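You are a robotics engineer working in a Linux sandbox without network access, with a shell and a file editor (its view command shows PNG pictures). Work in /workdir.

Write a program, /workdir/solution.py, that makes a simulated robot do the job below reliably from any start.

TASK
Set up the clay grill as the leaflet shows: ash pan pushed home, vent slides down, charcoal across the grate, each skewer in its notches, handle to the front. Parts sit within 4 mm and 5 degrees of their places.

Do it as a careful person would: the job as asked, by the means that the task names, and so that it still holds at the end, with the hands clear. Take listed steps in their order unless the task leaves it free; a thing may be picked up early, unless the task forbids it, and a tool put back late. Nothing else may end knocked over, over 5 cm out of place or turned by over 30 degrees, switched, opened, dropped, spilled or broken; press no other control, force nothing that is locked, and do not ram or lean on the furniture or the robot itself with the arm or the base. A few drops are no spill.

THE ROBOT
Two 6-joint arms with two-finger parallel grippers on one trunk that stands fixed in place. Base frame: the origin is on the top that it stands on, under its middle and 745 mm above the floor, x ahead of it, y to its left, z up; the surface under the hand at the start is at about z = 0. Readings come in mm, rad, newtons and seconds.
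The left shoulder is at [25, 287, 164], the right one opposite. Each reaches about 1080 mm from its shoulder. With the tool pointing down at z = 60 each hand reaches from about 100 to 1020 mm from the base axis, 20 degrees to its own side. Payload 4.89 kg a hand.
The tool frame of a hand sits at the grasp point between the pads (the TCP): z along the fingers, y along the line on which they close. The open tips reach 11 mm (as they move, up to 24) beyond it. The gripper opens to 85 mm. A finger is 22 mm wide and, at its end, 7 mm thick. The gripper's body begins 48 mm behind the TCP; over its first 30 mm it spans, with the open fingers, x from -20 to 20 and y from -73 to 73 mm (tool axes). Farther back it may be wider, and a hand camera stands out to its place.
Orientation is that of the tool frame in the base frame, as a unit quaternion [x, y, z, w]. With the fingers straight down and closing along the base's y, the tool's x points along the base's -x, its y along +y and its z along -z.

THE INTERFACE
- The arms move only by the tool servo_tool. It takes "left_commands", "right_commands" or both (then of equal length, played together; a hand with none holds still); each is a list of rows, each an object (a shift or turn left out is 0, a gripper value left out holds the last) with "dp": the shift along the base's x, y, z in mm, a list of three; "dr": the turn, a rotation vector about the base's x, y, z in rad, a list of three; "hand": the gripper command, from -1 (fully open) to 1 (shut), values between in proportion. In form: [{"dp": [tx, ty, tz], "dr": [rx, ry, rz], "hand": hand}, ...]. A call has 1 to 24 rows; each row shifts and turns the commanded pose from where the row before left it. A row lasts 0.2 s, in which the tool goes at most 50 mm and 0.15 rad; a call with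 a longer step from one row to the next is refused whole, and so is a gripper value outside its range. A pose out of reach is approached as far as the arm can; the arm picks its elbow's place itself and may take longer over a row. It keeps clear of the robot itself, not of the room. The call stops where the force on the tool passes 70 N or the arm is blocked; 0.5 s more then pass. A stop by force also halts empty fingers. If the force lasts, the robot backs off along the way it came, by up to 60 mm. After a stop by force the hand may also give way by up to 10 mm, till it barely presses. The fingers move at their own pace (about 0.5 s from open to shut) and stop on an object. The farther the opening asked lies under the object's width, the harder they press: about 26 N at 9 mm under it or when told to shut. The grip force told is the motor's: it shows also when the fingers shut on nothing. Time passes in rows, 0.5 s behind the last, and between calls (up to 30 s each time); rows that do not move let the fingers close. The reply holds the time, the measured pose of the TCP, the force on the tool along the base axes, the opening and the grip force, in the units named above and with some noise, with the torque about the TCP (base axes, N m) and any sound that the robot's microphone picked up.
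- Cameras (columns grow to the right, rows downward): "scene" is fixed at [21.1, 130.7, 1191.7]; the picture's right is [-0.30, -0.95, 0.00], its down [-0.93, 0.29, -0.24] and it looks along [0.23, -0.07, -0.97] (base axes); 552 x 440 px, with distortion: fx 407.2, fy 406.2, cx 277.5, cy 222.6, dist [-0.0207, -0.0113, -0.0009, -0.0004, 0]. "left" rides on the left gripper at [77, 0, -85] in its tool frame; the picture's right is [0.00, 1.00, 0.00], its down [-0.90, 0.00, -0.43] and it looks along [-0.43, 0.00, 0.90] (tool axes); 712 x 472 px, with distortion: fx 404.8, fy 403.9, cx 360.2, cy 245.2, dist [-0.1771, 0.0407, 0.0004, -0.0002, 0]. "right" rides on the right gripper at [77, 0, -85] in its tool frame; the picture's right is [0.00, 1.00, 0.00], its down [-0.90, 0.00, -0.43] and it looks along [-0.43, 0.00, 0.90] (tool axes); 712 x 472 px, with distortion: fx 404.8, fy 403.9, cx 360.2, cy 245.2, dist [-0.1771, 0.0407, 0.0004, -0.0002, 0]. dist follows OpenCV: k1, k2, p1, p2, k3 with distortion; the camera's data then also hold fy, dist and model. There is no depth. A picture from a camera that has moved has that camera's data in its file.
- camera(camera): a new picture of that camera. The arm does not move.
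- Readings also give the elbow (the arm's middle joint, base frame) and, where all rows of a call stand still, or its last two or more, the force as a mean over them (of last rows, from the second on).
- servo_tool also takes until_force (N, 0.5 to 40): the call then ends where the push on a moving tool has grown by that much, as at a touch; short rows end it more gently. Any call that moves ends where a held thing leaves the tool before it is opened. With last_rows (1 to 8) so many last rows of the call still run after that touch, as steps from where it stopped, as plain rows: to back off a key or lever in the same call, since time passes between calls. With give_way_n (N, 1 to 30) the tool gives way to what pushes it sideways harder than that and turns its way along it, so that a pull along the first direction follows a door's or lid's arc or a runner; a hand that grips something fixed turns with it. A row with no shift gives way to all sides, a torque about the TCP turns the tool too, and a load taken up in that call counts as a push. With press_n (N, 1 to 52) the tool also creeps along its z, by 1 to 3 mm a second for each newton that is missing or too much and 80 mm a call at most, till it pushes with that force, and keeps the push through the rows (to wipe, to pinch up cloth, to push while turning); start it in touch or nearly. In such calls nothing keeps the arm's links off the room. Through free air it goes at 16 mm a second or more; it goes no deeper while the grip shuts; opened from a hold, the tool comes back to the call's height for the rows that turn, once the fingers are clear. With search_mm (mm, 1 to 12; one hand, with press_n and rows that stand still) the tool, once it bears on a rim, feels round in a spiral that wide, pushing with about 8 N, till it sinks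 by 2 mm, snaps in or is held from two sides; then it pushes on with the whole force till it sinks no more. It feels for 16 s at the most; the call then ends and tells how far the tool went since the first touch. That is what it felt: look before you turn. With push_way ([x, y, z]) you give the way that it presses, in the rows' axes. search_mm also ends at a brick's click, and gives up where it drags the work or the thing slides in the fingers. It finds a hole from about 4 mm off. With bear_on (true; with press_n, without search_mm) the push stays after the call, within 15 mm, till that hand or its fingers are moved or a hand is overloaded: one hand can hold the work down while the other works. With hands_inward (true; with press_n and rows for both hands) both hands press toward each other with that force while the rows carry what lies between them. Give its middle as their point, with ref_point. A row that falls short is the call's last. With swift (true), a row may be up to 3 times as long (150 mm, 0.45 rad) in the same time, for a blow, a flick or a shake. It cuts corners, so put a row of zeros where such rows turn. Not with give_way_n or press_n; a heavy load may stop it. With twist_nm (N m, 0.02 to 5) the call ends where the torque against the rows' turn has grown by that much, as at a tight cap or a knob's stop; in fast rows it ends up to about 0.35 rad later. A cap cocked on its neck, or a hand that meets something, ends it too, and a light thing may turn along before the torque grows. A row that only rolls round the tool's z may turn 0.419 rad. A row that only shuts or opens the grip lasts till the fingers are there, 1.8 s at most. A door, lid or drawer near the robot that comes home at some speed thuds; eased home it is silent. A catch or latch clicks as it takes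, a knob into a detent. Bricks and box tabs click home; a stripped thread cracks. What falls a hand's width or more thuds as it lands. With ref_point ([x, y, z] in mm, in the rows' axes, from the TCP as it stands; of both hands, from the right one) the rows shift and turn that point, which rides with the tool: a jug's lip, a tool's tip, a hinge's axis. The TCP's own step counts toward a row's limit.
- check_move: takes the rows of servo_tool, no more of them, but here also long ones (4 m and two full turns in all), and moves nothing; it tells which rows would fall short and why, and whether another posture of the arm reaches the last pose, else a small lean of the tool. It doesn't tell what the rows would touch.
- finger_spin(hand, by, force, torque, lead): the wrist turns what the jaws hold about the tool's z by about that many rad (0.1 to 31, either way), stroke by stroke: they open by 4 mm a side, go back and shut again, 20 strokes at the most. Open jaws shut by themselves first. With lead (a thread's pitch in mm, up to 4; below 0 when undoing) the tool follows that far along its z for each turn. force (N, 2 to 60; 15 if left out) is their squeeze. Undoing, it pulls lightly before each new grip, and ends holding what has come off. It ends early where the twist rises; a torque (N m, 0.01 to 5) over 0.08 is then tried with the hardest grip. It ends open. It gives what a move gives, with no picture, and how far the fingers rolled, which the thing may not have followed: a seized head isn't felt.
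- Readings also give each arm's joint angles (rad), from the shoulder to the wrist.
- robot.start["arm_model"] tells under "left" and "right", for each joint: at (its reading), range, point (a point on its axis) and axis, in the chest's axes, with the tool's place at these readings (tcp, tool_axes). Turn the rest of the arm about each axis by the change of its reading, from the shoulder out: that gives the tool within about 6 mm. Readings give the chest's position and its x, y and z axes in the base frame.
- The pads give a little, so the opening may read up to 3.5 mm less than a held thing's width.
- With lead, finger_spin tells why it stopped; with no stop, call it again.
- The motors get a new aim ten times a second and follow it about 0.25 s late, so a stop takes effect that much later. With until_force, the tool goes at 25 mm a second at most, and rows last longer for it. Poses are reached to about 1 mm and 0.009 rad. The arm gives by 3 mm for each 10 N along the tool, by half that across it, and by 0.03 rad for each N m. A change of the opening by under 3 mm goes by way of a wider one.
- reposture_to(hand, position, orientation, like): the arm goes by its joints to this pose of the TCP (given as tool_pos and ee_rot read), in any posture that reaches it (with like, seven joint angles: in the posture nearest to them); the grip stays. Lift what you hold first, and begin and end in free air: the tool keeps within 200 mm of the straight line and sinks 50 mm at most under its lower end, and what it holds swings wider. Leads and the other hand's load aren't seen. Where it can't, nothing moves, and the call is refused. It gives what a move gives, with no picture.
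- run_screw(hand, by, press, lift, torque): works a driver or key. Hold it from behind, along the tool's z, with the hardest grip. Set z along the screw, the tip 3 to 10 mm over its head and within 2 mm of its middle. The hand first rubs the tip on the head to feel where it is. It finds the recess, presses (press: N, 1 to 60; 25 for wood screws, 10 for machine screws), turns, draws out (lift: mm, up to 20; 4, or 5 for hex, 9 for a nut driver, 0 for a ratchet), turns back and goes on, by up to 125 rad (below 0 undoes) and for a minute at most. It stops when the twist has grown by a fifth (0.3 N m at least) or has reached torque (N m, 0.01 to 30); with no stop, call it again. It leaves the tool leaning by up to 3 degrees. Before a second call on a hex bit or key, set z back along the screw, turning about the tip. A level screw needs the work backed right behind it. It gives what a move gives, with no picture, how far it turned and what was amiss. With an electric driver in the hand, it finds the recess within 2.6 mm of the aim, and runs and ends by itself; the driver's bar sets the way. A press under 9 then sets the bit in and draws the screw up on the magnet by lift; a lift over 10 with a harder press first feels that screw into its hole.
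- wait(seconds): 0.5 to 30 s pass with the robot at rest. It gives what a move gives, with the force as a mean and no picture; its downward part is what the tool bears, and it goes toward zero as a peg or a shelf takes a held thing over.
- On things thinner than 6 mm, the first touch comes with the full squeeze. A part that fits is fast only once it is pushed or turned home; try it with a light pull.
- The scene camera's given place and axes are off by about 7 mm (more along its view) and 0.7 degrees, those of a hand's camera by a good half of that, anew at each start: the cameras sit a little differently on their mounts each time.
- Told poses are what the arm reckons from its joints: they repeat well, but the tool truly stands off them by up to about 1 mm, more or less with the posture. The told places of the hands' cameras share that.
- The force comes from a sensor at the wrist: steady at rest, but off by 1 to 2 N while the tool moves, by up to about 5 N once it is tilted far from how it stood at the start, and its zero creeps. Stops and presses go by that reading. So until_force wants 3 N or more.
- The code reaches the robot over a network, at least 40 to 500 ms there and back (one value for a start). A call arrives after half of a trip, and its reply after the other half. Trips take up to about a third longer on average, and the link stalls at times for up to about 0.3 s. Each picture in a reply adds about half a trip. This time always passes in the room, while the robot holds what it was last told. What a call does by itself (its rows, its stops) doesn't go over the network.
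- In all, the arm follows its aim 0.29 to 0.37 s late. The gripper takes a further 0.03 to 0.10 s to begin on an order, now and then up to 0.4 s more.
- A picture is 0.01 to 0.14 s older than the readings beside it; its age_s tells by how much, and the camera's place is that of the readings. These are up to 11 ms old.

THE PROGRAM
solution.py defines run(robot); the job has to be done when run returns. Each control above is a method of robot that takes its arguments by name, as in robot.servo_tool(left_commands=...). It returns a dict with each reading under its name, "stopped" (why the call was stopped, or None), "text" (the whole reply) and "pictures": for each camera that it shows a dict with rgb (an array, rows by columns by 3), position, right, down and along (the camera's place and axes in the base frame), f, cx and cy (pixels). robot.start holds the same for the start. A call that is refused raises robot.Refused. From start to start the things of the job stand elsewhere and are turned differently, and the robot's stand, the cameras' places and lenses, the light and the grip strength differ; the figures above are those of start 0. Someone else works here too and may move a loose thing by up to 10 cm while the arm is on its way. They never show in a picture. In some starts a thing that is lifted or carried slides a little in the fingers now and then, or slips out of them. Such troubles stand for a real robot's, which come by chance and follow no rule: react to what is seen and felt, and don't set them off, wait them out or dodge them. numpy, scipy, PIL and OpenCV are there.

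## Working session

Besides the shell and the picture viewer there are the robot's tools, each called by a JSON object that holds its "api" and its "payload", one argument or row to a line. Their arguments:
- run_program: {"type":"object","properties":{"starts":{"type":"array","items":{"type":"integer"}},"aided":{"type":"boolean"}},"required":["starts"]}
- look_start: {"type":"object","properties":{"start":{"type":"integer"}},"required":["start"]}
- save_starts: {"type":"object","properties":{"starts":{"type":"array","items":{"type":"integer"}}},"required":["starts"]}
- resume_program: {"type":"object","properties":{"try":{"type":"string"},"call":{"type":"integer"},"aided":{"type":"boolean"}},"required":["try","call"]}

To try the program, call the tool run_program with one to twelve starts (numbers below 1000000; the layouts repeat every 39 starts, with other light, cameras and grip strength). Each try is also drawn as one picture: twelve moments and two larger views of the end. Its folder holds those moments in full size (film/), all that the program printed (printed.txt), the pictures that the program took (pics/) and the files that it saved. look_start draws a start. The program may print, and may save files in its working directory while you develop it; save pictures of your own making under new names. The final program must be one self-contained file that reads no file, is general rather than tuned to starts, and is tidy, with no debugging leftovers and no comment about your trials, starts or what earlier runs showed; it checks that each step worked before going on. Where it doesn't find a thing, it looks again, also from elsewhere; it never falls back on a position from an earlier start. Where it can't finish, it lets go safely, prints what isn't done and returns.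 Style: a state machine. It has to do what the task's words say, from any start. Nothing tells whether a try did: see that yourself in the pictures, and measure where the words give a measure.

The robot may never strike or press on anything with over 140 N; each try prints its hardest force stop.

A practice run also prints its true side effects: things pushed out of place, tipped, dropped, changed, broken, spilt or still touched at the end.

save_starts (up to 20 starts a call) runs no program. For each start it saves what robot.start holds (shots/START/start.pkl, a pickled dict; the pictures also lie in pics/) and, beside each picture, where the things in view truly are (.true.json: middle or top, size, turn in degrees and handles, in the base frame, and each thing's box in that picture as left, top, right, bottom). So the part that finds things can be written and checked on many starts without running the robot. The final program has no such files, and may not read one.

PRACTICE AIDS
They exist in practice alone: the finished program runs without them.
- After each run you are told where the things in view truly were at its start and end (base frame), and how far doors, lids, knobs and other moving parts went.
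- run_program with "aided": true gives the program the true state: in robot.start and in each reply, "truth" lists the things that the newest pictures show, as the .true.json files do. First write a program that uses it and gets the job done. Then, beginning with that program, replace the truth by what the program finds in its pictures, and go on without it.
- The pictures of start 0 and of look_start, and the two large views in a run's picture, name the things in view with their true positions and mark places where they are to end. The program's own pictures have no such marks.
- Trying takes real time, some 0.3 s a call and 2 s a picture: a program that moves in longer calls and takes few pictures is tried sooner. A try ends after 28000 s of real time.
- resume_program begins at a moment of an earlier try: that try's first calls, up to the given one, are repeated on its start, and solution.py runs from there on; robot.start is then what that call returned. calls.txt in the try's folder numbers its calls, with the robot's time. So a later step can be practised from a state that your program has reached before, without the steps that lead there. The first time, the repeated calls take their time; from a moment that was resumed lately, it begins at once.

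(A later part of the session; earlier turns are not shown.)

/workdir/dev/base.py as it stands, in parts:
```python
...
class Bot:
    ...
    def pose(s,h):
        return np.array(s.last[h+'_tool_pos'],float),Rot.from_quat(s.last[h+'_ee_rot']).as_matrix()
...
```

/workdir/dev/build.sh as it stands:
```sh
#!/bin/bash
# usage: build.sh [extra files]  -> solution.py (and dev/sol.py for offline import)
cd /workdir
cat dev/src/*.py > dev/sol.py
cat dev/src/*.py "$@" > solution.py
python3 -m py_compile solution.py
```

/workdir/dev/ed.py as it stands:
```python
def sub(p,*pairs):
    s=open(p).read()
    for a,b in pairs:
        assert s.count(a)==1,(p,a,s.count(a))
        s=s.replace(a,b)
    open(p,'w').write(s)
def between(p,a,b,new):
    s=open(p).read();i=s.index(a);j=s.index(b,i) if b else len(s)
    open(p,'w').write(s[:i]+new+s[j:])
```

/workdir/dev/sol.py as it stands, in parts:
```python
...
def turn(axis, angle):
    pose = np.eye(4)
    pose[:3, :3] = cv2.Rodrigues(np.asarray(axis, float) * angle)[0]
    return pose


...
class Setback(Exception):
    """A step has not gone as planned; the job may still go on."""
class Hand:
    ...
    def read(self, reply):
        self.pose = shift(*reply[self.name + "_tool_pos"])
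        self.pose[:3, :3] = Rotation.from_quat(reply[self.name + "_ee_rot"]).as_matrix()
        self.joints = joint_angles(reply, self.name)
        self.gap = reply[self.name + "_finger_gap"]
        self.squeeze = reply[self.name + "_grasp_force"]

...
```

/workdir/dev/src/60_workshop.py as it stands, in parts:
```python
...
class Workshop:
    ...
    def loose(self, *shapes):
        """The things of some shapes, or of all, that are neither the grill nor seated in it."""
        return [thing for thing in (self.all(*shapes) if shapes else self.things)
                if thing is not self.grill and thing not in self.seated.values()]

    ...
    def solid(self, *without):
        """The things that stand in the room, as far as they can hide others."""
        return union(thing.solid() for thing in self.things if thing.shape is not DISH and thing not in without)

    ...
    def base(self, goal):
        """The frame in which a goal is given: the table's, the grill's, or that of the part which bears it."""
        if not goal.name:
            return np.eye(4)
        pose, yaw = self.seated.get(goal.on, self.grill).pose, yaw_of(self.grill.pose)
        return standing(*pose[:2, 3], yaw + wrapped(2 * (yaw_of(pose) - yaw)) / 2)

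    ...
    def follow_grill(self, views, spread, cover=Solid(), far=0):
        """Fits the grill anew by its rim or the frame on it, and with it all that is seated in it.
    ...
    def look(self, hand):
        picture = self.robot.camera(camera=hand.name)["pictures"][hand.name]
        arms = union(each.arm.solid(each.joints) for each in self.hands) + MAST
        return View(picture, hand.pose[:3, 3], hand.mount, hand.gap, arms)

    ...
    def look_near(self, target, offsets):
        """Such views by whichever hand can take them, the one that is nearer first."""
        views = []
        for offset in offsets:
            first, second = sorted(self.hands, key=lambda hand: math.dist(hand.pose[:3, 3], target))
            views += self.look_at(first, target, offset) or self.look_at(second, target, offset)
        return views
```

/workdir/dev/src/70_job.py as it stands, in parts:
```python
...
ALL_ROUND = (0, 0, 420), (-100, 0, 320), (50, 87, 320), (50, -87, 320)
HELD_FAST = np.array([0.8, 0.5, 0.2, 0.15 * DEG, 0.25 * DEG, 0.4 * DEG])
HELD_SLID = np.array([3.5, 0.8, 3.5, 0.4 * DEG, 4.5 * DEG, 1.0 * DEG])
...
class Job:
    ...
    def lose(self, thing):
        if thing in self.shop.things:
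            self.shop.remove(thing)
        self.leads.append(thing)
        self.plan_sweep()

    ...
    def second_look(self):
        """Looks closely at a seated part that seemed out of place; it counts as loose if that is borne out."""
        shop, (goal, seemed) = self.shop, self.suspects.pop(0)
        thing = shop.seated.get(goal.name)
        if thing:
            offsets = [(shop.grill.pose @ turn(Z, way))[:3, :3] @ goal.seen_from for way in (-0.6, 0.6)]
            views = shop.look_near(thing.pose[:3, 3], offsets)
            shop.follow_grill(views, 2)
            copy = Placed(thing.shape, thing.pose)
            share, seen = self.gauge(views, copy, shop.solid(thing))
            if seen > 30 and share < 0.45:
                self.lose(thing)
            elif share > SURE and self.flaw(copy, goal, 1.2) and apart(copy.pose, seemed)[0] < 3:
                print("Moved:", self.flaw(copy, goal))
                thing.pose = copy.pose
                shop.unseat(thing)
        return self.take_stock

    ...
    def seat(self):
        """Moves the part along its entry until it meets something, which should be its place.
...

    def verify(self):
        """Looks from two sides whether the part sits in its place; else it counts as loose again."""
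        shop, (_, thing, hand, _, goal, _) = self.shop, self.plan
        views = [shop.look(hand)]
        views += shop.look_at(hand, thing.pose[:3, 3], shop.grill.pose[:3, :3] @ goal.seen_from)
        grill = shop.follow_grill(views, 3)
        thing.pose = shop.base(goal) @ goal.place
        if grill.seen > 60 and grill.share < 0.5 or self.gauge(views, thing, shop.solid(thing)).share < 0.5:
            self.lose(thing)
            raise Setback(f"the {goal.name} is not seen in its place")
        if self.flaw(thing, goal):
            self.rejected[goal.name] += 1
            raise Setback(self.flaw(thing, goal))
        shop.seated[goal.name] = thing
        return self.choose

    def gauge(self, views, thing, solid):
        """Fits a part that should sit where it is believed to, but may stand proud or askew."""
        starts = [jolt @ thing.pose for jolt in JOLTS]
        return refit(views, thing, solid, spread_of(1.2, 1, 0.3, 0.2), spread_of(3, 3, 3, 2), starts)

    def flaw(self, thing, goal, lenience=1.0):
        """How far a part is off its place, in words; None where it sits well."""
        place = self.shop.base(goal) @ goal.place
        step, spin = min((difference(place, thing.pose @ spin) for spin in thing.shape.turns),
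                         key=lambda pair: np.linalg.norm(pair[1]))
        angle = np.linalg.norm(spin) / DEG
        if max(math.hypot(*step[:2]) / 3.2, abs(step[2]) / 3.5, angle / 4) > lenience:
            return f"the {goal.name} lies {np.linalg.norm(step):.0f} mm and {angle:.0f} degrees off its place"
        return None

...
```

```bash
cd /workdir/dev; python3 - <<'EOF'
from ed import *
p='src/70_job.py'
between(p,'    def verify(self):','    def gauge(self','''    def verify(self):
        """Looks from two sides, in doubt from four, whether the part sits in its place; else it counts as loose."""
        shop, (_, thing, hand, _, goal, _) = self.shop, self.plan
        views = [shop.look(hand)]
        for ways in ([0], ASLANT):
            views += shop.look_into(goal, ways)
            grill = shop.follow_grill(views, 3)
            thing.pose = shop.base(goal) @ goal.place
            seen = (grill.seen < 60 or grill.share > 0.5) and self.gauge(views, thing, shop.solid(thing)).share > 0.5
            if seen and not self.flaw(thing, goal):
                shop.seated[goal.name] = thing
                return self.choose
        if not seen:
            self.lose(thing)
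            raise Setback(f"the {goal.name} is not seen in its place")
        self.rejected[goal.name] += 1
        raise Setback(self.flaw(thing, goal))

''')
sub(p,('''            offsets = [(shop.grill.pose @ turn(Z, way))[:3, :3] @ goal.seen_from for way in (-0.6, 0.6)]
            views = shop.look_near(thing.pose[:3, 3], offsets)
''','''            views = shop.look_into(goal, ASLANT)
'''),
('''HELD_FAST =''','''ASLANT = -0.6, 0.6
HELD_FAST ='''),
('''        if max(math.hypot(*step[:2]) / 3.2, abs(step[2]) / 3.5, angle / 4) > lenience:''',
 '''        if max(math.hypot(*step[:2]) / 3.2, step[2] / 3.5, -step[2] / 6, angle / 4) > lenience:'''),
('''        """How far a part is off its place, in words; None where it sits well."""''',
 '''        """How far a part is off its place, in words; None where it sits well. It can't sink into its seat."""'''))
s=open('src/60_workshop.py').read()
s+='''
    def look_into(self, goal, ways):
        """Views of a goal's place, from the side that shows it best and turned from there by some angles."""
        offsets = [(self.grill.pose @ turn(Z, way))[:3, :3] @ goal.seen_from for way in ways]
        return self.look_near((self.base(goal) @ goal.place)[:3, 3], offsets)
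'''
open('src/60_workshop.py','w').write(s)
EOF
./build.sh; cat sim.py; cat only.py suspect.py
```

```text
"""planning-level simulation: python3 sim.py [-v] N.."""
import sol
from p1 import *
class Fake:
    class Refused(Exception): pass
    def __init__(s,start):
        s.start=start;s.K={h:Linkage(start,h) for h in('left','right')};s.rows=0
        s.P={h:Hand(s,h).pose for h in s.K};s.gap={h:85.0 for h in s.K};s.J={h:joint_angles(start,h) for h in s.K}
    def reply(s,stop=None):
        r={'stopped':stop,'text':''}
        for h in s.K:
            r[h+'_tool_pos']=s.P[h][:3,3];r[h+'_ee_rot']=Rotation.from_matrix(s.P[h][:3,:3]).as_quat();r[h+'_finger_gap']=s.gap[h]
            r[h+'_joint angles']=np.insert(s.J[h],2,0);r[h+'_wrist_force']=[0,0,0];r[h+'_grasp_force']=20
        return r
    def wait(s,**k): return s.reply()
    def check_move(s,**k): return s.reply()
    def servo_tool(s,left_commands=None,right_commands=None,**k):
        h='left' if left_commands else 'right'
        for row in left_commands or right_commands:
            s.rows+=1
            if 'hand' in row:
                g=42.5*(1-row['hand']);s.gap[h]=g if g>0.5 or not s.job.plan else s.job.plan.grip.width
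            if 'dp' in row:
                P=turn(row['dr'],1)@s.P[h];P[:3,3]=s.P[h][:3,3]+row['dp'];J=s.K[h].solve(P)
                if J is None or s.K[h].slack(J)<-0.05 or np.abs(J-s.J[h]).max()>0.9: return s.reply('fell short (sim)')
                s.P[h]=P;s.J[h]=J
        return s.reply()
def desc(p):
    z=p.grip.tool[:3,2]
    return f'{p.hand.name[0]}{round(math.degrees(math.acos(-z[2])))}/{p.cost:.0f}'
def simulate(n,out,edit=None):
    shop0=shop_for(n);r=Fake(shop0.robot.start);job=Job(r);r.job=job;shop=job.shop
    shop.things=shop0.things;shop.grill,shop.leaflet=shop0.grill,shop0.leaflet;shop.fence()
    if edit: edit(shop)
    sol.locate=sol.refit=sol.support=lambda *a:Support(1.0,100);sol.calibrate_by_grill=lambda *a:1.0
    Workshop.look=lambda s,h:type('V',(),dict(mount=h.mount))()
    sol.print=lambda *a:out.append('<'+' '.join(map(str,a))+'>')
    Job.recheck=lambda *a:None
    job.survey();job.calibrate();job.surveyed=True
    for s,k in job.missing().items():
        PARTS[s]-=k
        for g in [g for g in GOALS if g.shape is s][-k:]: shop.seated[g.name]=Placed(s,shop.grill.pose@g.place)
    if not hasattr(Job,'_choose'): Job._choose=Job.choose
    def choose(j):
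        r=Job._choose(j);p=j.plan
        if r==j.make_room: out.append(f'push{j.planner.push_needed()}')
        if r==j.approach: out.append(p.goal.name.split()[-1][:3]+':'+desc(p) if p.goal.name else f'[{p.thing.shape.name.split()[-1]} {desc(p)} ->{p.goal.place[:2,3].round()}]')
        return r
    Job.choose=choose
    job.survey=job.choose
    job.run();return job
if __name__=='__main__':
  P0=PARTS.copy()
  for n in map(int,sys.argv[1:]):
    out=[];t0=time.time();PARTS.clear();PARTS.update(P0);job=simulate(n,out)
    print(n,round(time.time()-t0),job.robot.rows,' '.join(out).replace('<The grill is set up.>','OK'),flush=True)
del GOALS[1:7]


_review=Job.review
def _review2(job):
    first=not _D.get('rev');_D['rev']=1
    r=_review(job);print('    suspects',[g.name for g,_ in job.suspects])
    if first: job.suspects+=[(g,job.shop.seated[g.name].pose) for g in GOALS[:7]]
    return r
Job.review=_review2
```

```bash
cd /workdir/dev; export OMP_NUM_THREADS=1 OPENBLAS_NUM_THREADS=1; ./build.sh dev/debug.py; (nohup python3 sim.py $(seq 0 38) > sim0.txt 2>&1 &); sleep 1; echo started
```

```text
started
```

{"api": "run_program", "payload": {
  "starts": [20,24,25,26,27,28],
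  "aided": true
}}

```text
start 20: the program ran to its end; ended at 1034 s after 511 calls; force stops 0; side effects: none; picture: runs/032_start20/film.png
truly, at the start (base frame, mm): clay grill middle [484.0, 49.0, 58.0], turned -87.0 degrees; ash pan middle [280.0, 83.0, 15.0], turned 72.0 degrees; fire grate middle [221.0, 321.0, 11.0], turned -106.0 degrees; charcoal log middle [239.0, -197.0, 18.0], turned 18.0 degrees; charcoal log middle [109.0, -294.0, 18.0], turned -135.0 degrees; charcoal log middle [403.0, -459.0, 18.0], turned 174.0 degrees; vent slide middle [380.0, -131.0, 22.0], turned 128.0 degrees; vent slide middle [505.0, -165.0, 22.0], turned 80.0 degrees; rim frame middle [437.0, 360.0, 13.0], turned -82.0 degrees; notched bar middle [573.0, 350.0, 8.0], turned -89.0 degrees; notched bar middle [697.0, -165.0, 8.0], turned 88.0 degrees; dumpling skewer middle [425.0, -315.0, 18.0], turned -90.0 degrees; leek skewer middle [425.0, -367.0, 16.0], turned -90.0 degrees; meatball skewer middle [425.0, -263.0, 18.0], turned -90.0 degrees; leaflet middle [699.0, 280.0, 133.0], turned -90.0 degrees; square dish middle [427.0, -315.0, 6.0], turned -90.0 degrees
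truly, at the end (base frame, mm): clay grill middle [484.0, 49.0, 58.0], turned -87.0 degrees; ash pan middle [459.0, 47.0, 41.0], turned -87.0 degrees; fire grate middle [484.0, 50.0, 69.0], turned -86.0 degrees; charcoal log middle [478.0, 117.0, 82.0], turned 93.0 degrees; charcoal log middle [483.0, 51.0, 82.0], turned -86.0 degrees; charcoal log middle [487.0, -15.0, 82.0], turned -86.0 degrees; vent slide middle [492.0, -91.0, 52.0], turned -87.0 degrees; vent slide middle [476.0, 190.0, 52.0], turned 93.0 degrees; rim frame middle [485.0, 49.0, 116.0], turned -87.0 degrees; notched bar middle [431.0, 46.0, 127.0], turned -87.0 degrees; notched bar middle [539.0, 52.0, 127.0], turned 94.0 degrees; dumpling skewer middle [466.0, 113.0, 130.0], turned -86.0 degrees; leek skewer middle [467.0, 48.0, 130.0], turned -86.0 degrees; meatball skewer middle [473.0, -18.0, 130.0], turned -86.0 degrees
Setback: the right hand stopped on its way: stopped in row 3 (right hand): the held thing left the 
Setback: the log is not where it was seen
Setback: the fingers have met something before the log
Setback: the fingers have met something before the log
Moved: the right log lies 5 mm and 1 degrees off its place
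Not done: right log
calls 511 pics 121 time 1034.0 cpu 103.855730418

start 24: the program ran to its end; ended at 663 s after 334 calls; force stops 0; side effects: none; picture: runs/032_start24/film.png
truly, at the start (base frame, mm): clay grill middle [463.0, 69.0, 58.0], turned -89.0 degrees; ash pan middle [265.0, 128.0, 15.0], turned -109.0 degrees; fire grate middle [267.0, 363.0, 11.0], turned -87.0 degrees; charcoal log middle [230.0, -58.0, 18.0], turned -108.0 degrees; charcoal log middle [172.0, -147.0, 18.0], turned 120.0 degrees; charcoal log middle [175.0, -327.0, 18.0], turned -94.0 degrees; vent slide middle [328.0, -145.0, 22.0], turned -110.0 degrees; vent slide middle [333.0, -70.0, 22.0], turned 81.0 degrees; rim frame middle [441.0, 423.0, 13.0], turned -83.0 degrees; notched bar middle [556.0, 355.0, 8.0], turned -91.0 degrees; notched bar middle [599.0, -73.0, 8.0], turned 72.0 degrees; dumpling skewer middle [396.0, -305.0, 18.0], turned -62.0 degrees; leek skewer middle [415.0, -363.0, 16.0], turned -72.0 degrees; meatball skewer middle [372.0, -259.0, 18.0], turned -62.0 degrees; leaflet middle [691.0, 343.0, 133.0], turned -91.0 degrees; square dish middle [398.0, -304.0, 6.0], turned -62.0 degrees
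truly, at the end (base frame, mm): clay grill middle [463.0, 69.0, 58.0], turned -89.0 degrees; ash pan middle [438.0, 68.0, 41.0], turned -89.0 degrees; fire grate middle [464.0, 68.0, 69.0], turned -88.0 degrees; charcoal log middle [463.0, 134.0, 82.0], turned -88.0 degrees; charcoal log middle [466.0, 2.0, 82.0], turned 92.0 degrees; charcoal log middle [464.0, 68.0, 82.0], turned -88.0 degrees; vent slide middle [467.0, -72.0, 52.0], turned -89.0 degrees; vent slide middle [460.0, 209.0, 52.0], turned 91.0 degrees; rim frame middle [464.0, 68.0, 116.0], turned -88.0 degrees; notched bar middle [519.0, 70.0, 127.0], turned -88.0 degrees; notched bar middle [409.0, 68.0, 127.0], turned 92.0 degrees; dumpling skewer middle [446.0, 134.0, 130.0], turned -88.0 degrees; leek skewer middle [415.0, -363.0, 16.0], turned -72.0 degrees; meatball skewer middle [372.0, -259.0, 18.0], turned -62.0 degrees
There is no way to bring the leek skewer to its place.
Not done: leek skewer, meatball skewer
calls 334 pics 74 time 663.1 cpu 64.104753282

start 25: the program ran to its end; ended at 770 s after 386 calls; force stops 0; side effects: none; picture: runs/032_start25/film.png
truly, at the start (base frame, mm): clay grill middle [504.0, 28.0, 58.0], turned -93.0 degrees; ash pan middle [304.0, 22.0, 15.0], turned -118.0 degrees; fire grate middle [275.0, 256.0, 11.0], turned -105.0 degrees; charcoal log middle [240.0, -133.0, 18.0], turned -89.0 degrees; charcoal log middle [475.0, -460.0, 18.0], turned 105.0 degrees; charcoal log middle [258.0, -418.0, 18.0], turned 169.0 degrees; vent slide middle [346.0, -143.0, 22.0], turned -161.0 degrees; vent slide middle [488.0, -191.0, 22.0], turned 112.0 degrees; rim frame middle [446.0, 324.0, 13.0], turned -91.0 degrees; notched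 bar middle [563.0, 338.0, 8.0], turned -85.0 degrees; notched bar middle [653.0, -276.0, 8.0], turned -39.0 degrees; dumpling skewer middle [426.0, -315.0, 18.0], turned -90.0 degrees; leek skewer middle [440.0, -368.0, 16.0], turned -96.0 degrees; meatball skewer middle [426.0, -263.0, 18.0], turned -90.0 degrees; leaflet middle [699.0, 280.0, 133.0], turned -90.0 degrees; square dish middle [427.0, -315.0, 6.0], turned -90.0 degrees
truly, at the end (base frame, mm): clay grill middle [504.0, 28.0, 58.0], turned -93.0 degrees; ash pan middle [479.0, 29.0, 41.0], turned -93.0 degrees; fire grate middle [504.0, 28.0, 69.0], turned -93.0 degrees; charcoal log middle [508.0, 92.0, 82.0], turned -92.0 degrees; charcoal log middle [501.0, -39.0, 82.0], turned 87.0 degrees; charcoal log middle [505.0, 28.0, 82.0], turned 87.0 degrees; vent slide middle [497.0, -113.0, 52.0], turned -93.0 degrees; vent slide middle [511.0, 168.0, 52.0], turned 87.0 degrees; rim frame middle [505.0, 28.0, 116.0], turned -93.0 degrees; notched bar middle [560.0, 25.0, 127.0], turned -93.0 degrees; notched bar middle [450.0, 31.0, 127.0], turned -93.0 degrees; dumpling skewer middle [491.0, 95.0, 130.0], turned -93.0 degrees; leek skewer middle [488.0, 29.0, 130.0], turned -93.0 degrees; meatball skewer middle [486.0, -38.0, 130.0], turned -93.0 degrees
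The grill is set up.
calls 386 pics 87 time 770.2 cpu 69.028282157

start 26: the program ran to its end; ended at 941 s after 444 calls; force stops 0; side effects: none; picture: runs/032_start26/film.png
truly, at the start (base frame, mm): clay grill middle [460.0, -69.0, 58.0], turned -88.0 degrees; ash pan middle [269.0, -39.0, 15.0], turned -19.0 degrees; fire grate middle [180.0, 201.0, 11.0], turned -115.0 degrees; charcoal log middle [293.0, -224.0, 18.0], turned 13.0 degrees; charcoal log middle [207.0, -387.0, 18.0], turned 39.0 degrees; charcoal log middle [204.0, -273.0, 18.0], turned 138.0 degrees; vent slide middle [369.0, -251.0, 22.0], turned -94.0 degrees; vent slide middle [500.0, -273.0, 22.0], turned 64.0 degrees; rim frame middle [433.0, 237.0, 13.0], turned -78.0 degrees; notched bar middle [555.0, 309.0, 8.0], turned 92.0 degrees; notched bar middle [630.0, -197.0, 8.0], turned -95.0 degrees; dumpling skewer middle [433.0, -423.0, 18.0], turned -90.0 degrees; leek skewer middle [434.0, -475.0, 16.0], turned -90.0 degrees; meatball skewer middle [433.0, -371.0, 18.0], turned -90.0 degrees; leaflet middle [692.0, 174.0, 133.0], turned -90.0 degrees; square dish middle [435.0, -423.0, 6.0], turned -90.0 degrees
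truly, at the end (base frame, mm): clay grill middle [461.0, -68.0, 58.0], turned -87.0 degrees; ash pan middle [435.0, -69.0, 41.0], turned -87.0 degrees; fire grate middle [461.0, -68.0, 69.0], turned -87.0 degrees; charcoal log middle [457.0, -1.0, 82.0], turned 93.0 degrees; charcoal log middle [460.0, -68.0, 82.0], turned 92.0 degrees; charcoal log middle [464.0, -133.0, 82.0], turned 93.0 degrees; vent slide middle [467.0, -208.0, 52.0], turned -87.0 degrees; vent slide middle [454.0, 73.0, 52.0], turned 93.0 degrees; rim frame middle [461.0, -68.0, 116.0], turned -87.0 degrees; notched bar middle [515.0, -65.0, 127.0], turned 93.0 degrees; notched bar middle [406.0, -71.0, 127.0], turned -87.0 degrees; dumpling skewer middle [442.0, -3.0, 130.0], turned -87.0 degrees; leek skewer middle [444.0, -70.0, 130.0], turned -87.0 degrees; meatball skewer middle [448.0, -135.0, 130.0], turned -87.0 degrees; pine panel middle [407.0, 650.0, 78.0], turned -90.0 degrees; maple panel middle [355.0, 650.0, 78.0], turned -90.0 degrees
Setback: the vent slide has slid too far in the fingers
Setback: the right hand stopped on its way: stopped in row 1 (right hand): the held thing left the 
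The grill is set up.
calls 444 pics 104 time 941.1 cpu 89.899732031

start 27: the program ran to its end; ended at 755 s after 378 calls; force stops 0; side effects: none; picture: runs/032_start27/film.png
truly, at the start (base frame, mm): clay grill middle [469.0, 43.0, 58.0], turned -82.0 degrees; ash pan middle [267.0, 19.0, 15.0], turned -85.0 degrees; fire grate middle [182.0, 242.0, 11.0], turned -106.0 degrees; charcoal log middle [306.0, -128.0, 18.0], turned -3.0 degrees; charcoal log middle [226.0, -201.0, 18.0], turned -145.0 degrees; charcoal log middle [202.0, -343.0, 18.0], turned -56.0 degrees; vent slide middle [369.0, -207.0, 22.0], turned -87.0 degrees; vent slide middle [476.0, -141.0, 22.0], turned 76.0 degrees; rim frame middle [448.0, 363.0, 13.0], turned -94.0 degrees; notched bar middle [561.0, 379.0, 8.0], turned -92.0 degrees; notched bar middle [683.0, -229.0, 8.0], turned 43.0 degrees; dumpling skewer middle [410.0, -336.0, 18.0], turned -84.0 degrees; leek skewer middle [415.0, -387.0, 16.0], turned -84.0 degrees; meatball skewer middle [404.0, -284.0, 18.0], turned -84.0 degrees; leaflet middle [695.0, 336.0, 133.0], turned -91.0 degrees; square dish middle [411.0, -335.0, 6.0], turned -84.0 degrees
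truly, at the end (base frame, mm): clay grill middle [469.0, 43.0, 58.0], turned -82.0 degrees; ash pan middle [444.0, 39.0, 41.0], turned -82.0 degrees; fire grate middle [469.0, 43.0, 69.0], turned -81.0 degrees; charcoal log middle [477.0, -23.0, 82.0], turned -81.0 degrees; charcoal log middle [458.0, 108.0, 82.0], turned -81.0 degrees; charcoal log middle [468.0, 43.0, 82.0], turned -82.0 degrees; vent slide middle [448.0, 182.0, 52.0], turned 98.0 degrees; vent slide middle [490.0, -96.0, 52.0], turned -82.0 degrees; rim frame middle [470.0, 43.0, 116.0], turned -82.0 degrees; notched bar middle [416.0, 36.0, 127.0], turned -82.0 degrees; notched bar middle [523.0, 52.0, 127.0], turned 98.0 degrees; dumpling skewer middle [443.0, 106.0, 130.0], turned -82.0 degrees; leek skewer middle [452.0, 40.0, 130.0], turned -82.0 degrees; meatball skewer middle [463.0, -24.0, 130.0], turned -82.0 degrees
The grill is set up.
calls 378 pics 87 time 755.2 cpu 71.709243661

start 28: the program ran to its end; ended at 724 s after 381 calls; force stops 0; side effects: none; picture: runs/032_start28/film.png
truly, at the start (base frame, mm): clay grill middle [484.0, 82.0, 58.0], turned -83.0 degrees; ash pan middle [258.0, 122.0, 15.0], turned -59.0 degrees; fire grate middle [258.0, 397.0, 11.0], turned -65.0 degrees; charcoal log middle [133.0, -66.0, 18.0], turned -163.0 degrees; charcoal log middle [220.0, -195.0, 18.0], turned -103.0 degrees; charcoal log middle [257.0, -50.0, 18.0], turned 69.0 degrees; vent slide middle [389.0, -138.0, 22.0], turned -90.0 degrees; vent slide middle [359.0, -48.0, 22.0], turned 93.0 degrees; rim frame middle [445.0, 392.0, 13.0], turned -86.0 degrees; notched bar middle [562.0, 373.0, 8.0], turned -88.0 degrees; notched bar middle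 [671.0, -143.0, 8.0], turned -62.0 degrees; dumpling skewer middle [452.0, -263.0, 18.0], turned -89.0 degrees; leek skewer middle [473.0, -385.0, 12.0], turned 157.0 degrees; meatball skewer middle [451.0, -211.0, 18.0], turned -89.0 degrees; leaflet middle [691.0, 318.0, 133.0], turned -91.0 degrees; square dish middle [453.0, -263.0, 6.0], turned -89.0 degrees
truly, at the end (base frame, mm): clay grill middle [485.0, 82.0, 58.0], turned -83.0 degrees; ash pan middle [459.0, 78.0, 41.0], turned -83.0 degrees; fire grate middle [486.0, 81.0, 69.0], turned -83.0 degrees; charcoal log middle [492.0, 15.0, 82.0], turned -84.0 degrees; charcoal log middle [487.0, 81.0, 82.0], turned -84.0 degrees; charcoal log middle [477.0, 147.0, 82.0], turned 97.0 degrees; vent slide middle [502.0, -58.0, 52.0], turned -83.0 degrees; vent slide middle [468.0, 221.0, 52.0], turned 97.0 degrees; rim frame middle [486.0, 81.0, 116.0], turned -83.0 degrees; notched bar middle [540.0, 87.0, 127.0], turned -83.0 degrees; notched bar middle [432.0, 74.0, 127.0], turned -83.0 degrees; dumpling skewer middle [462.0, 145.0, 130.0], turned -83.0 degrees; leek skewer middle [468.0, 77.0, 130.0], turned -83.0 degrees; meatball skewer middle [476.0, 14.0, 130.0], turned -83.0 degrees
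The grill is set up.
calls 381 pics 89 time 724.2 cpu 78.18440744
```

```bash
cd /workdir; cat dev/sim0.txt | cut -c1-260; grep -n "" runs/032_start20/log.txt | sed -n '/left log/,/PLAN rim/p' | cut -c1-220 | head -90; tail -12 runs/032_start20/log.txt | cut -c1-220
```

```text
0 24 2070 push(1.0, 21) pan:r22/5 sli:l0/8 sli:r25/3 gra:l20/5 log:r0/4 log:l0/4 log:r0/4 fra:r0/6 bar:r0/4 bar:l0/4 ske:r0/4 ske:r0/3 ske:r0/5 OK
1 22 1746 pan:l30/4 sli:l25/3 sli:r0/7 gra:l10/3 log:l0/4 log:r10/5 log:r30/7 fra:l0/6 bar:l0/4 bar:l0/4 ske:r0/3 ske:r0/5 ske:r0/4 OK
2 18 1694 pan:l22/4 sli:l0/11 sli:r25/3 gra:l10/3 log:l0/4 log:l20/16 fra:l0/6 bar:l0/4 bar:r0/4 ske:r0/3 ske:r0/3 ske:r0/4 OK
3 20 1954 pan:r26/5 sli:l0/8 sli:r25/3 gra:l0/2 log:l10/9 log:r20/10 fra:r0/6 bar:r0/4 bar:l0/4 ske:r0/3 ske:r0/6 ske:r0/4 OK
4 31 1907 pan:l22/4 sli:r25/3 sli:r10/4 gra:l20/4 log:l0/4 log:l0/4 log:r10/5 fra:l0/6 bar:l0/4 bar:l0/4 ske:r0/3 ske:r0/6 ske:l0/4 OK
5 27 2038 pan:r30/4 sli:l25/3 [slide l0/10 ->[ 560. -193.]] sli:r25/3 gra:r10/3 log:l0/4 log:r10/5 log:r20/6 fra:l0/6 bar:r0/4 bar:l0/4 ske:r0/3 ske:r0/5 ske:r0/4 OK
6 36 1636 pan:r15/11 sli:l0/8 sli:r25/3 gra:l20/4 log:r10/5 fra:r0/6 bar:l0/4 bar:l0/4 ske:r0/3 ske:r0/6 ske:r0/4 OK
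7 43 1926 pan:r30/4 sli:l25/3 sli:r0/9 gra:r0/6 log:l0/4 log:l0/4 log:r20/6 fra:l0/6 bar:l0/4 bar:l0/4 ske:r0/3 ske:r0/6 ske:r0/4 OK
8 20 1736 pan:l30/4 [slide l0/10 ->[ 520. -149.]] sli:l25/3 sli:l20/5 gra:l20/4 log:l0/4 log:l0/8 fra:l0/6 bar:l0/4 bar:r0/4 ske:r0/3 ske:r0/6 ske:r0/4 OK
9 17 1966 pan:r30/4 sli:l0/11 sli:r10/6 gra:l0/2 log:r0/4 log:r20/10 [log r30/12 ->[ 280. -440.]] log:r20/6 fra:r0/6 bar:r0/4 bar:l0/4 ske:r0/3 ske:r0/6 ske:r0/4 OK
10 27 1885 pan:l30/4 sli:l10/10 sli:r25/3 gra:l10/3 log:l0/4 log:l0/4 log:r10/5 fra:l0/6 bar:l0/4 bar:r0/4 ske:r0/3 ske:r0/2 ske:l0/4 OK
11 26 1898 pan:r30/4 sli:l10/7 sli:l25/3 gra:l20/6 log:l0/4 log:r0/4 log:r30/7 fra:l0/6 bar:r0/4 bar:l0/4 ske:r0/3 ske:r0/6 ske:r0/4 OK
12 31 2126 [pan l0/11 ->[280.  29.]] pan:r30/4 sli:l25/3 sli:r25/3 gra:r10/3 log:r0/4 log:r0/4 log:l10/9 fra:l0/6 bar:r0/4 bar:l0/4 ske:l0/3 ske:r0/6 ske:r0/6 OK
13 22 1421 pan:l22/4 sli:l25/3 sli:l25/3 gra:l10/3 log:l0/4 log:r0/4 log:r20/6 fra:l0/6 bar:l0/4 bar:l0/4 ske:r0/3 <There is no way to bring the leek skewer to its place.> <Not done: leek skewer, meatball skewer>
14 19 1876 pan:l10/14 sli:r0/8 sli:r25/3 gra:r0/2 log:r0/4 log:r10/6 log:r30/7 fra:r0/6 bar:r0/4 bar:l0/4 ske:r0/3 ske:r0/6 ske:r0/4 OK
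15 27 1672 pan:l30/4 sli:l25/3 sli:l10/5 gra:l20/4 log:l0/4 log:r0/4 log:r0/4 fra:l0/6 bar:r0/4 bar:l0/4 ske:r0/3 ske:r0/6 ske:r0/4 OK
16 26 1883 pan:r22/4 sli:r25/3 sli:r25/3 gra:l10/3 log:r0/4 log:l10/9 log:r20/6 fra:r0/6 bar:r0/4 bar:l0/4 ske:r0/3 ske:r0/6 ske:r0/4 OK
17 22 1777 pan:l10/6 sli:l25/3 sli:r25/3 gra:l30/6 log:l0/4 log:l0/4 log:r20/6 fra:l0/6 bar:l0/4 bar:l0/4 ske:r0/3 ske:r0/6 ske:r0/4 OK
18 21 1773 pan:l30/4 sli:r25/3 sli:l10/5 gra:l30/6 log:r0/4 log:r10/6 log:r20/6 fra:r0/6 bar:l0/4 bar:r0/4 ske:r0/4 ske:r0/6 ske:r0/4 OK
19 25 1912 push(1.0, 12) pan:l18/5 sli:l25/3 sli:l0/11 gra:l10/3 log:r0/4 [log l30/8 ->[ 240. -120.]] log:l0/4 fra:l0/6 bar:r0/4 bar:l0/4 ske:r0/4 ske:r0/2 ske:r0/5 OK
20 26 2065 pan:l10/7 sli:r25/3 sli:l10/5 gra:l20/4 log:r0/4 log:r0/4 [log r45/11 ->[ 240. -183.]] log:r0/4 fra:l0/6 bar:r0/4 bar:l0/4 ske:r0/3 ske:r0/6 ske:l0/4 OK
21 20 1578 pan:l30/4 sli:l25/3 sli:l20/3 gra:l10/3 log:l20/15 fra:l0/6 bar:l0/4 bar:r0/4 ske:r0/3 ske:r0/6 ske:r0/4 OK
22 25 1936 pan:l22/4 sli:l25/3 sli:l10/4 gra:r30/6 log:r0/4 log:l10/5 log:r10/5 fra:l0/6 bar:r0/4 bar:l0/4 ske:l0/3 ske:r0/3 ske:l0/4 OK
23 36 2036 [log r0/4 ->[600. -45.]] pan:l22/4 sli:l0/11 sli:r25/3 gra:l10/3 log:r0/4 log:r10/5 log:r10/5 fra:l0/6 bar:r0/4 bar:l0/4 ske:r0/3 ske:r0/3 ske:r0/4 OK
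24 27 1624 pan:l10/6 sli:l25/3 sli:l0/13 gra:l10/3 log:l0/4 log:r0/4 log:l20/13 fra:l0/6 bar:l0/4 bar:r0/5 ske:l0/3 <There is no way to bring the leek skewer to its place.> <Not done: leek skewer, meatball skewer>
25 21 1906 pan:l30/4 sli:l25/3 sli:r10/4 gra:l0/2 log:l0/4 log:r0/4 log:l30/11 fra:l0/6 bar:l0/4 bar:l0/4 ske:l0/3 ske:l0/7 ske:l0/4 OK
26 24 1941 pan:r22/6 sli:l25/3 sli:r10/7 gra:l10/3 log:r0/4 log:r10/5 [log r30/10 ->[ 280. -426.]] log:r10/5 fra:r0/6 bar:r0/4 bar:l0/4 ske:r0/3 ske:r0/6 ske:r0/4 OK
27 21 1870 pan:l22/5 sli:l0/10 sli:r25/3 gra:l20/4 log:r0/4 log:r0/4 log:r20/6 fra:l0/6 bar:r0/4 bar:l0/4 ske:r0/3 ske:r0/6 ske:l0/4 OK
28 27 1804 pan:l26/4 sli:l25/3 sli:l20/6 gra:l20/4 log:l0/4 log:l0/4 log:r0/4 fra:l0/6 bar:l0/4 bar:r0/4 ske:l0/3 ske:r0/2 ske:l0/4 OK
29 22 2108 pan:l10/14 sli:r25/3 sli:r10/8 gra:r0/2 log:r0/4 [log l30/11 ->[ 280. -415.]] log:r10/6 [log r30/9 ->[ 240. -615.]] log:r0/4 fra:r0/6 bar:r0/4 bar:r0/4 ske:r0/3 ske:r0/2 ske:r0/2 OK
30 20 1876 pan:r26/4 sli:l0/10 sli:r25/3 gra:l0/2 log:r0/4 log:r10/5 log:r10/5 fra:r0/6 bar:r0/4 bar:l0/4 ske:r0/3 ske:r0/6 ske:r0/4 OK
31 28 1927 pan:l22/5 [slide l0/10 ->[ 440. -186.]] sli:l25/3 sli:r20/4 gra:l20/4 log:l0/4 log:r0/4 log:r10/5 fra:r0/6 bar:r0/4 bar:l0/4 ske:r0/3 ske:r0/2 ske:r0/4 OK
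32 17 1314 pan:l10/6 sli:r25/3 sli:r20/4 gra:l20/4 log:l0/4 log:r0/4 log:r10/5 fra:r0/6 bar:r0/4 <There is no way to bring the front bar to its place.> <Not done: front bar, dumpling skewer, leek skewer, meatball skewer>
33 26 1728 pan:l30/4 sli:l25/3 sli:l25/4 gra:l10/3 log:r0/4 log:l0/4 log:r0/4 fra:l0/6 bar:r0/4 bar:l0/4 ske:r0/3 ske:r0/6 ske:r0/4 OK
34 30 2361 [pan r10/17 ->[ 280. -201.]] pan:l22/8 sli:r25/3 sli:r25/3 gra:r0/2 log:r0/4 log:r20/10 [log r30/10 ->[ 280. -441.]] log:r10/5 fra:r0/6 bar:r0/4 bar:r0/4 ske:r0/3 ske:r0/2 ske:r0/2 OK
35 26 1815 pan:l18/5 sli:l0/10 sli:r25/3 gra:l30/6 log:l0/4 log:r0/4 log:r20/6 fra:l0/6 bar:r12/5 bar:l0/6 ske:r0/3 ske:r0/3 ske:r0/4 OK
36 29 1879 pan:r22/6 sli:r25/3 sli:l10/4 gra:l20/4 log:r0/4 log:l0/4 log:r10/5 fra:l0/6 bar:r0/4 bar:l0/4 ske:r0/3 ske:r0/6 ske:r0/4 OK
37 29 1992 [log l0/4 ->[600.  27.]] pan:l18/6 sli:l0/10 sli:r25/3 gra:l20/5 log:l0/4 log:l0/4 fra:l0/6 bar:r0/4 bar:l0/4 ske:r0/3 ske:r0/3 ske:l0/4 OK
38 25 1983 push(1.0, 12) [pan r10/11 ->[ 640. -294.]] pan:r30/4 sli:r0/8 sli:r25/5 gra:r0/2 log:r0/4 log:r0/4 log:r20/6 fra:r0/6 bar:l0/4 bar:r0/4 ske:r0/4 ske:r0/2 ske:r0/5 OK
47:[134 t=285] PLAN log at [ 238.6 -196.3   17.8] -> left log right lean 0 x [-0. -1. -0.] open 63 cost 3.5 cpu 3.1
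48:    fit v[35] log s=0.97 last=[0.97, 68.55] d=[ 0.   0.4 -0.9] r=[0. 0. 0.] vs truth [-0.4  1.  -1.1] yaw 0.5 tilt 0.0/0
49:    fit v[35, 36] log s=0.99 last=[0.98, 74.22] d=[-0.1  0.1 -0.3] r=[ 0.  0. -0.] vs truth [-0.5  1.1 -1.3] yaw 0.4 tilt 0.0/0
50:    gap 22.8 30.3
51:      stop: stopped in row 3 (right hand): the held thing left the tool; the commanded pose is now the measured one [-1.7 -0.3 -0.1] at [ 295.6 -261.1  -21.9] [ -0.   -0.2 -75.2] []
52:Setback: the right hand stopped on its way: stopped in row 3 (right hand): the held thing left the tool; the commanded pose is now the measured one
53:   MOVED sight_grill charcoal log [246.0, -197.0, 18.0] 17.0 tilt 0
54:    fit v[37] grill s=1.00 last=[1.0, 325.41] d=[-0.5  0.3  0. ] r=[ 0.  0. -0.] vs truth [0.1 0.4 4.8] yaw 0.5 tilt 0.0/0
55:[151 t=321] sight_grill up to v37 [] ['log']
56:    fit v[38, 39, 40, 41] grill s=0.78 last=[0.0, 0.0] d=[-0. -0.  0.] r=[ 0.   0.  -0.1] vs truth [0.  0.3 4.8] yaw 0.5 tilt 0.0/0
57:    fit v[38, 39, 40, 41] log s=0.99 last=[0.95, 51.06] d=[-0.2 -0.  -0.5] r=[0.  0.  0.3] vs truth [-0.  -0.3 -0.7] yaw -0.2 tilt 0.0/0
58:    fit v[38, 39, 40, 41] meatball skewer s=0.97 last=[0.97, 89.31] d=[0.7 0.1 0.7] r=[0. 0. 0.] vs truth [1.  0.5 0.7] yaw 0.1 tilt 0.0/0
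59:    fit v[38, 39, 40, 41] log s=0.99 last=[0.96, 55.81] d=[ 0.  -0.  -0.5] r=[0. 0. 0.] vs truth [ 0.3  0.  -0.7] yaw 0.3 tilt 0.0/0
60:    fit v[38, 39, 40, 41] ash pan s=0.00 last=[0.0, 0.0] d=[0. 0. 0.] r=[0. 0. 0.] vs truth [-0.  -0.1  0.7] yaw 0.5 tilt 0.1/0
61:    fit v[38, 39, 40, 41] vent slide s=0.86 last=[0.0, 0.0] d=[2.2 0.6 1.1] r=[ 0.3  0.2 -0.2] vs truth [ 2.3  1.9 -2.3] yaw 0.3 tilt 2.4/2
62:    fit v[38, 39, 40, 41] vent slide s=0.00 last=[0.0, 0.0] d=[0. 0. 0.] r=[0. 0. 0.] vs truth [-16.1 280.6  -1.2] yaw -179.9 tilt 2.9/2
63:    fit v[38, 39, 40, 41] grate s=0.00 last=[0.0, 0.0] d=[0. 0. 0.] r=[0. 0. 0.] vs truth [ 0.   0.6 -0. ] yaw -0.3 tilt 0.1/0
64:[159 t=331] inspect up to v41 ['log vs truth [ 0.3  0.  -0.7] yaw 0.3 tilt 0.0/0'] []
65:   found [('log', 246, -197, 17)] cpu 3.0
66:[159 t=331] PLAN log at [ 402.7 -458.9   17.8] -> left log right lean 0 x [ 0.  1. -0.] open 63 cost 3.5 cpu 2.6
67:    fit v[42] log s=0.97 last=[0.97, 61.23] d=[ 0.5  0.7 -1.1] r=[ 0.  0. -0.] vs truth [ 0.1  0.8 -1.3] yaw 0.1 tilt 0.0/0
68:   MOVED approach charcoal log [477.0, -469.0, 18.0] -173.0 tilt 0
69:    fit v[42, 43] log s=0.45 last=[0.05, 80.59] d=[ 0.   0.  -0.2] r=[ 0.  0. -0.] vs truth [-73.9  10.8  -1.5] yaw -12.9 tilt 0.0/0
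70:Setback: the log is not where it was seen
71:    fit v[44] grill s=1.00 last=[1.0, 326.88] d=[ 0.1 -0.1  0. ] r=[0. 0. 0.] vs truth [0.1 0.2 4.8] yaw 0.5 tilt 0.0/0
72:[170 t=354] sight_grill up to v44 [] ['log']
73:    fit v[45, 46, 47, 48] grill s=0.00 last=[0.0, 0.0] d=[0. 0. 0.] r=[0. 0. 0.] vs truth [0.1 0.2 4.8] yaw 0.5 tilt 0.0/0
74:    fit v[45, 46, 47, 48] dumpling skewer s=1.00 last=[0.97, 82.57] d=[0.3 0.6 0.4] r=[ 0.   0.  -0.1] vs truth [0.5 0.8 0.4] yaw 0.0 tilt 0.0/0
75:    fit v[45, 46, 47, 48] leek skewer s=1.00 last=[0.97, 95.13] d=[ 0.4  0.5 -0.1] r=[ 0.   0.  -0.1] vs truth [ 1.   0.7 -0.1] yaw 0.1 tilt 0.0/0
76:    fit v[45, 46, 47, 48] log s=0.99 last=[0.95, 58.44] d=[ 0.1 -0.  -0.5] r=[ 0.  0. -0.] vs truth [ 0.3  0.9 -0.7] yaw 0.3 tilt 0.0/0
77:    fit v[45, 46, 47, 48] ash pan s=0.00 last=[0.0, 0.0] d=[0. 0. 0.] r=[0. 0. 0.] vs truth [ 0.  -0.3  0.7] yaw 0.5 tilt 0.1/0
78:    fit v[45, 46, 47, 48] vent slide s=0.00 last=[0.0, 0.0] d=[0. 0. 0.] r=[0. 0. 0.] vs truth [ 0.2  1.3 -3.4] yaw 0.6 tilt 2.7/2
79:    fit v[45, 46, 47, 48] vent slide s=0.00 last=[0.0, 0.0] d=[0. 0. 0.] r=[0. 0. 0.] vs truth [-16.1 280.5  -1.2] yaw -179.9 tilt 2.9/2
80:    fit v[45, 46, 47, 48] grate s=0.00 last=[0.0, 0.0] d=[0. 0. 0.] r=[0. 0. 0.] vs truth [ 0.1  0.5 -0. ] yaw -0.2 tilt 0.1/0
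81:[178 t=367] inspect up to v48 ['log vs truth [ 0.3  0.9 -0.7] yaw 0.3 tilt 0.0/0'] []
82:   found [('log', 477, -468, 7)] cpu 2.7
83:[178 t=367] PLAN log at [ 246.3 -197.    17.3] -> left log left lean 10 x [ 0.   1.  -0.2] open 63 cost 4.8 cpu 2.8
84:    fit v[49] log s=0.97 last=[0.97, 79.05] d=[ 0.5 -1.4 -0.9] r=[ 0.   0.  -0.1] vs truth [ 0.8 -1.4 -1.6] yaw 0.2 tilt 0.0/0
85:    fit v[49, 50] log s=0.88 last=[0.98, 83.56] d=[ 0.  -0.7  0.5] r=[ 0.   0.  -0.1] vs truth [ 0.8 -2.1 -1.1] yaw 0.2 tilt 0.0/0
86:    gap 40.7 30.9
87:    fit v[51] log held s=0.84 last=[0.84, 58.79] d=[-0.1  0.1 -0.3] r=[0.  0.5 0.2] vs truth [ 1.7  0.4 -0.3] yaw -0.6 tilt 0.5/0
88:    fit v[51] grill s=0.93 last=[0.93, 137.3] d=[ 0.2 -0.3  0. ] r=[ 0.   0.  -0.1] vs truth [ 0.4 -0.1  4.8] yaw 0.4 tilt 0.0/0
89:    seated off [-0.7  0.2  5.8] [-0.2  0.1 -0.1] squeeze 30.8 tries 0
90:    fit v[52, 53] grill s=0.96 last=[0.99, 212.06] d=[0.2 0.  0. ] r=[0.  0.  0.1] vs truth [ 0.5 -0.1  4.8] yaw 0.5 tilt 0.0/0
91:    fit v[52, 53] log s=0.92 last=[0.95, 59.41] d=[-2.1  0.4 -0.1] r=[ 0.1  0.2 -0.2] vs truth [ 0.3  0.2 -0.3] yaw 0.4 tilt 0.2/0
92:    VERIFY left log [-0.5 -2.1  0.6] [-0.2  0.1 -0.2]
93:[206 t=430] PLAN log at [ 477.3 -468.1   17.3] -> right log right lean 10 x [ 0.   1.  -0.2] open 63 cost 5.0 cpu 1.3
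94:    fit v[54] log s=0.76 last=[0.76, 61.02] d=[-0.5 -1.3 -0.5] r=[ 0.   0.  -0.1] vs truth [-0.1 -0.5 -1.2] yaw 0.2 tilt 0.0/0
95:    fit v[54, 55] log s=0.81 last=[0.85, 68.8] d=[-0.1  0.   0. ] r=[ 0.  0. -0.] vs truth [-0.2 -0.5 -1.2] yaw 0.2 tilt 0.0/0
96:    gap 40.7 30.9
97:    fit v[56] log held s=0.83 last=[0.83, 51.5] d=[-0.7 -0.   0. ] r=[-0.1  0.6  0.2] vs truth [ 0.2  0.3 -1.2] yaw -0.2 tilt 0.3/0
98:    fit v[56] grill s=0.98 last=[0.98, 135.26] d=[-1.   0.5  0. ] r=[ 0.  0. -0.] vs truth [-0.5  0.4  4.8] yaw 0.5 tilt 0.0/0
99:    seated off [-0.7 -0.3  5.9] [-0.1  0.2  0.3] squeeze 30.0 tries 0
100:    fit v[57, 58] grill s=0.91 last=[0.99, 223.22] d=[0.5 0.1 0. ] r=[ 0.  0. -0.] vs truth [0.  0.5 4.8] yaw 0.5 tilt 0.0/0
101:    fit v[57, 58] log s=0.96 last=[0.91, 32.18] d=[-1.4  0.5 -0.7] r=[-0.2  0.4  0.4] vs truth [-0.4  0.1 -0.9] yaw -0.1 tilt 0.4/0
102:    VERIFY right log [-0.6 -1.4 -0. ] [-0.4 -0.2  0.4]
103:[229 t=473] PLAN log at [ 109.  -294.3   17.3] -> [ 240.  -152.4] right lean 45 x [ 0.   0.7 -0.7] open 63 cost 11.2 cpu 2.6
104:    fit v[59] log s=0.96 last=[0.96, 55.78] d=[ 2.3 -2.5 -0.1] r=[ 0.  0. -0.] vs truth [ 2.2 -2.8 -0.8] yaw -0.3 tilt 0.0/0
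105:    fit v[59, 60] log s=0.98 last=[0.97, 75.13] d=[-0.5  0.4  0.5] r=[0. 0. 0.] vs truth [ 1.7 -2.4 -0.3] yaw -0.2 tilt 0.0/0
106:Setback: the fingers have met something before the log
107:    fit v[61] grill s=1.00 last=[1.0, 310.9] d=[-0.3 -0.   0. ] r=[0.  0.  0.1] vs truth [-0.3  0.4  4.8] yaw 0.5 tilt 0.0/0
108:[250 t=529] sight_grill up to v61 [] []
109:[250 t=529] PLAN log at [ 110.7 -296.4   17.7] -> [ 240.  -152.4] right lean 45 x [-0.  -0.7  0.7] open 63 cost 11.1 cpu 2.4
110:    fit v[62] log s=0.97 last=[0.97, 70.73] d=[-1.5  1.9 -0.9] r=[0.  0.  0.1] vs truth [ 0.2 -0.5 -1.1] yaw -0.1 tilt 0.0/0
111:    fit v[62, 63] log s=0.99 last=[0.98, 74.09] d=[-0.4  0.  -0.1] r=[ 0.   0.  -0.1] vs truth [-0.2 -0.5 -1.2] yaw -0.2 tilt 0.0/0
112:Setback: the fingers have met something before the log
113:    fit v[64] grill s=1.00 last=[1.0, 311.86] d=[0.2 0.5 0. ] r=[0. 0. 0.] vs truth [-0.1  0.9  4.8] yaw 0.5 tilt 0.0/0
114:[270 t=582] sight_grill up to v64 [] []
115:[270 t=582] PLAN log at [ 108.8 -294.5   16.8] -> [ 240.  -152.4] right lean 36 x [-0.2  0.9 -0.3] open 45.6 cost 11.8 cpu 2.0
116:    fit v[65] log s=0.97 last=[0.97, 67.48] d=[ 0.6 -1.8 -0.6] r=[ 0.   0.  -0.2] vs truth [ 0.4 -2.3 -1.8] yaw -0.4 tilt 0.0/0
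117:    fit v[65, 66] log s=0.97 last=[0.97, 74.13] d=[0.4 0.4 0.7] r=[0. 0. 0.] vs truth [ 0.7 -2.  -1.1] yaw -0.4 tilt 0.0/0
118:    gap 35.6 30.7
119:      stop: stopped in row 13 (right hand): touch [-0.5 -1.5  0.9] at [-0.2  0.6 -0.8] [0.  0.2 0.3] []
120:    seated off [-0.2  0.6 -0.8] [0.  0.2 0.3] squeeze 31.0 tries 0
121:   MOVED sight_grill charcoal log [241.0, -151.0, 18.0] -180.0 tilt 0
122:    fit v[67] grill s=1.00 last=[1.0, 323.74] d=[-0.5 -0.5  0. ] r=[ 0.  0. -0.] vs truth [-0.5  0.4  4.8] yaw 0.5 tilt 0.0/0
123:[289 t=618] sight_grill up to v67 [] []
124:[289 t=618] PLAN log at [ 240.  -152.4   17.8] -> middle log left lean 0 x [ 0.  1. -0.] open 63 cost 3.9 cpu 1.6
125:    fit v[68] log s=0.97 last=[0.97, 76.6] d=[ 1.1  1.5 -1. ] r=[0.  0.  0.3] vs truth [ 0.1  0.2 -1.2] yaw 0.3 tilt 0.0/0
126:    fit v[68, 69] log s=0.98 last=[0.98, 83.81] d=[-0.1 -0.4 -0.2] r=[ 0.  0. -0.] vs truth [ 0.  -0.3 -1.4] yaw 0.3 tilt 0.0/0
127:    gap 40.7 30.7
128:    fit v[70] log held s=0.62 last=[0.62, 61.62] d=[-0.6  0.1 -0.6] r=[-0.1  0.5  0.2] vs truth [ 0.7  0.2 -0.8] yaw 0.1 tilt 0.3/0
129:    fit v[70] grill s=0.99 last=[0.99, 161.49] d=[0.8 0.1 0. ] r=[ 0.  0. -0.] vs truth [0.3 0.5 4.8] yaw 0.5 tilt 0.0/0
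130:      stop: stopped in row 12 (left hand): touch [ 0.1 -0.2  1.5] at [-0.1  0.1  0.8] [ 0.1 -0.1  0. ] []
131:    seated off [-0.1  0.1  0.8] [ 0.1 -0.1  0. ] squeeze 30.4 tries 0
132:    fit v[71, 72] grill s=0.97 last=[1.0, 283.72] d=[ 0.2 -0.4  0. ] r=[0. 0. 0.] vs truth [0.4 0.1 4.8] yaw 0.6 tilt 0.0/0
133:    fit v[71, 72] log s=0.97 last=[0.96, 64.24] d=[-0.9  1.7 -0.2] r=[0.  0.4 0.2] vs truth [ 0.5 -0.2 -0.4] yaw -0.2 tilt 0.4/0
134:    VERIFY middle log [-1.7 -0.8  0.5] [-0.4  0.   0.2]
135:[314 t=668] PLAN rim frame at [436.6 361.    0. ] -> rim frame left lean 0 x [-1.  0. -0.] open 44 cost 5.1 cpu 0.3
[498 t=1012] review up to v115 [] []
    fit v[116, 117] rim frame s=0.75 last=[0.7, 120.27] d=[-0.4  1.1  0. ] r=[ 0. -0. -0.] vs truth [-0.1  1.1 -0.8] yaw 0.5 tilt 0.2/0
    fit v[116, 117] grate s=0.78 last=[0.89, 111.45] d=[-3.   1.1 -2.5] r=[-2.3  0.7 -0. ] vs truth [-1.9  0.2 -2.6] yaw -0.4 tilt 2.3/0
[502 t=1019] second_look up to v117 [] []
    fit v[118, 119] rim frame s=0.91 last=[0.88, 147.25] d=[ 0.2 -0.3  0. ] r=[-0.  0.  0.] vs truth [ 0.1  0.8 -0.8] yaw 0.5 tilt 0.2/0
    fit v[118, 119] log s=0.68 last=[0.61, 13.07] d=[-1.2  1.4 -0.5] r=[ 0.1 -0.   0.2] vs truth [-0.2 -0.2 -0.8] yaw 0.4 tilt 0.2/0
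[506 t=1024] second_look up to v119 [] []
    fit v[120, 121] rim frame s=0.76 last=[0.74, 181.07] d=[-0.1  0.2  0. ] r=[ 0. -0. -0.] vs truth [-0.   1.  -0.8] yaw 0.5 tilt 0.2/0
    fit v[120, 121] log s=0.58 last=[0.52, 15.28] d=[-1.   0.1 -0.2] r=[-0.   0.1  0.3] vs truth [ 0.2  0.1 -0.6] yaw -0.0 tilt 0.5/0
[510 t=1028] second_look up to v121 [] []
Not done: right log
calls 511 pics 121 time 1034.0 cpu 103.855730418
```

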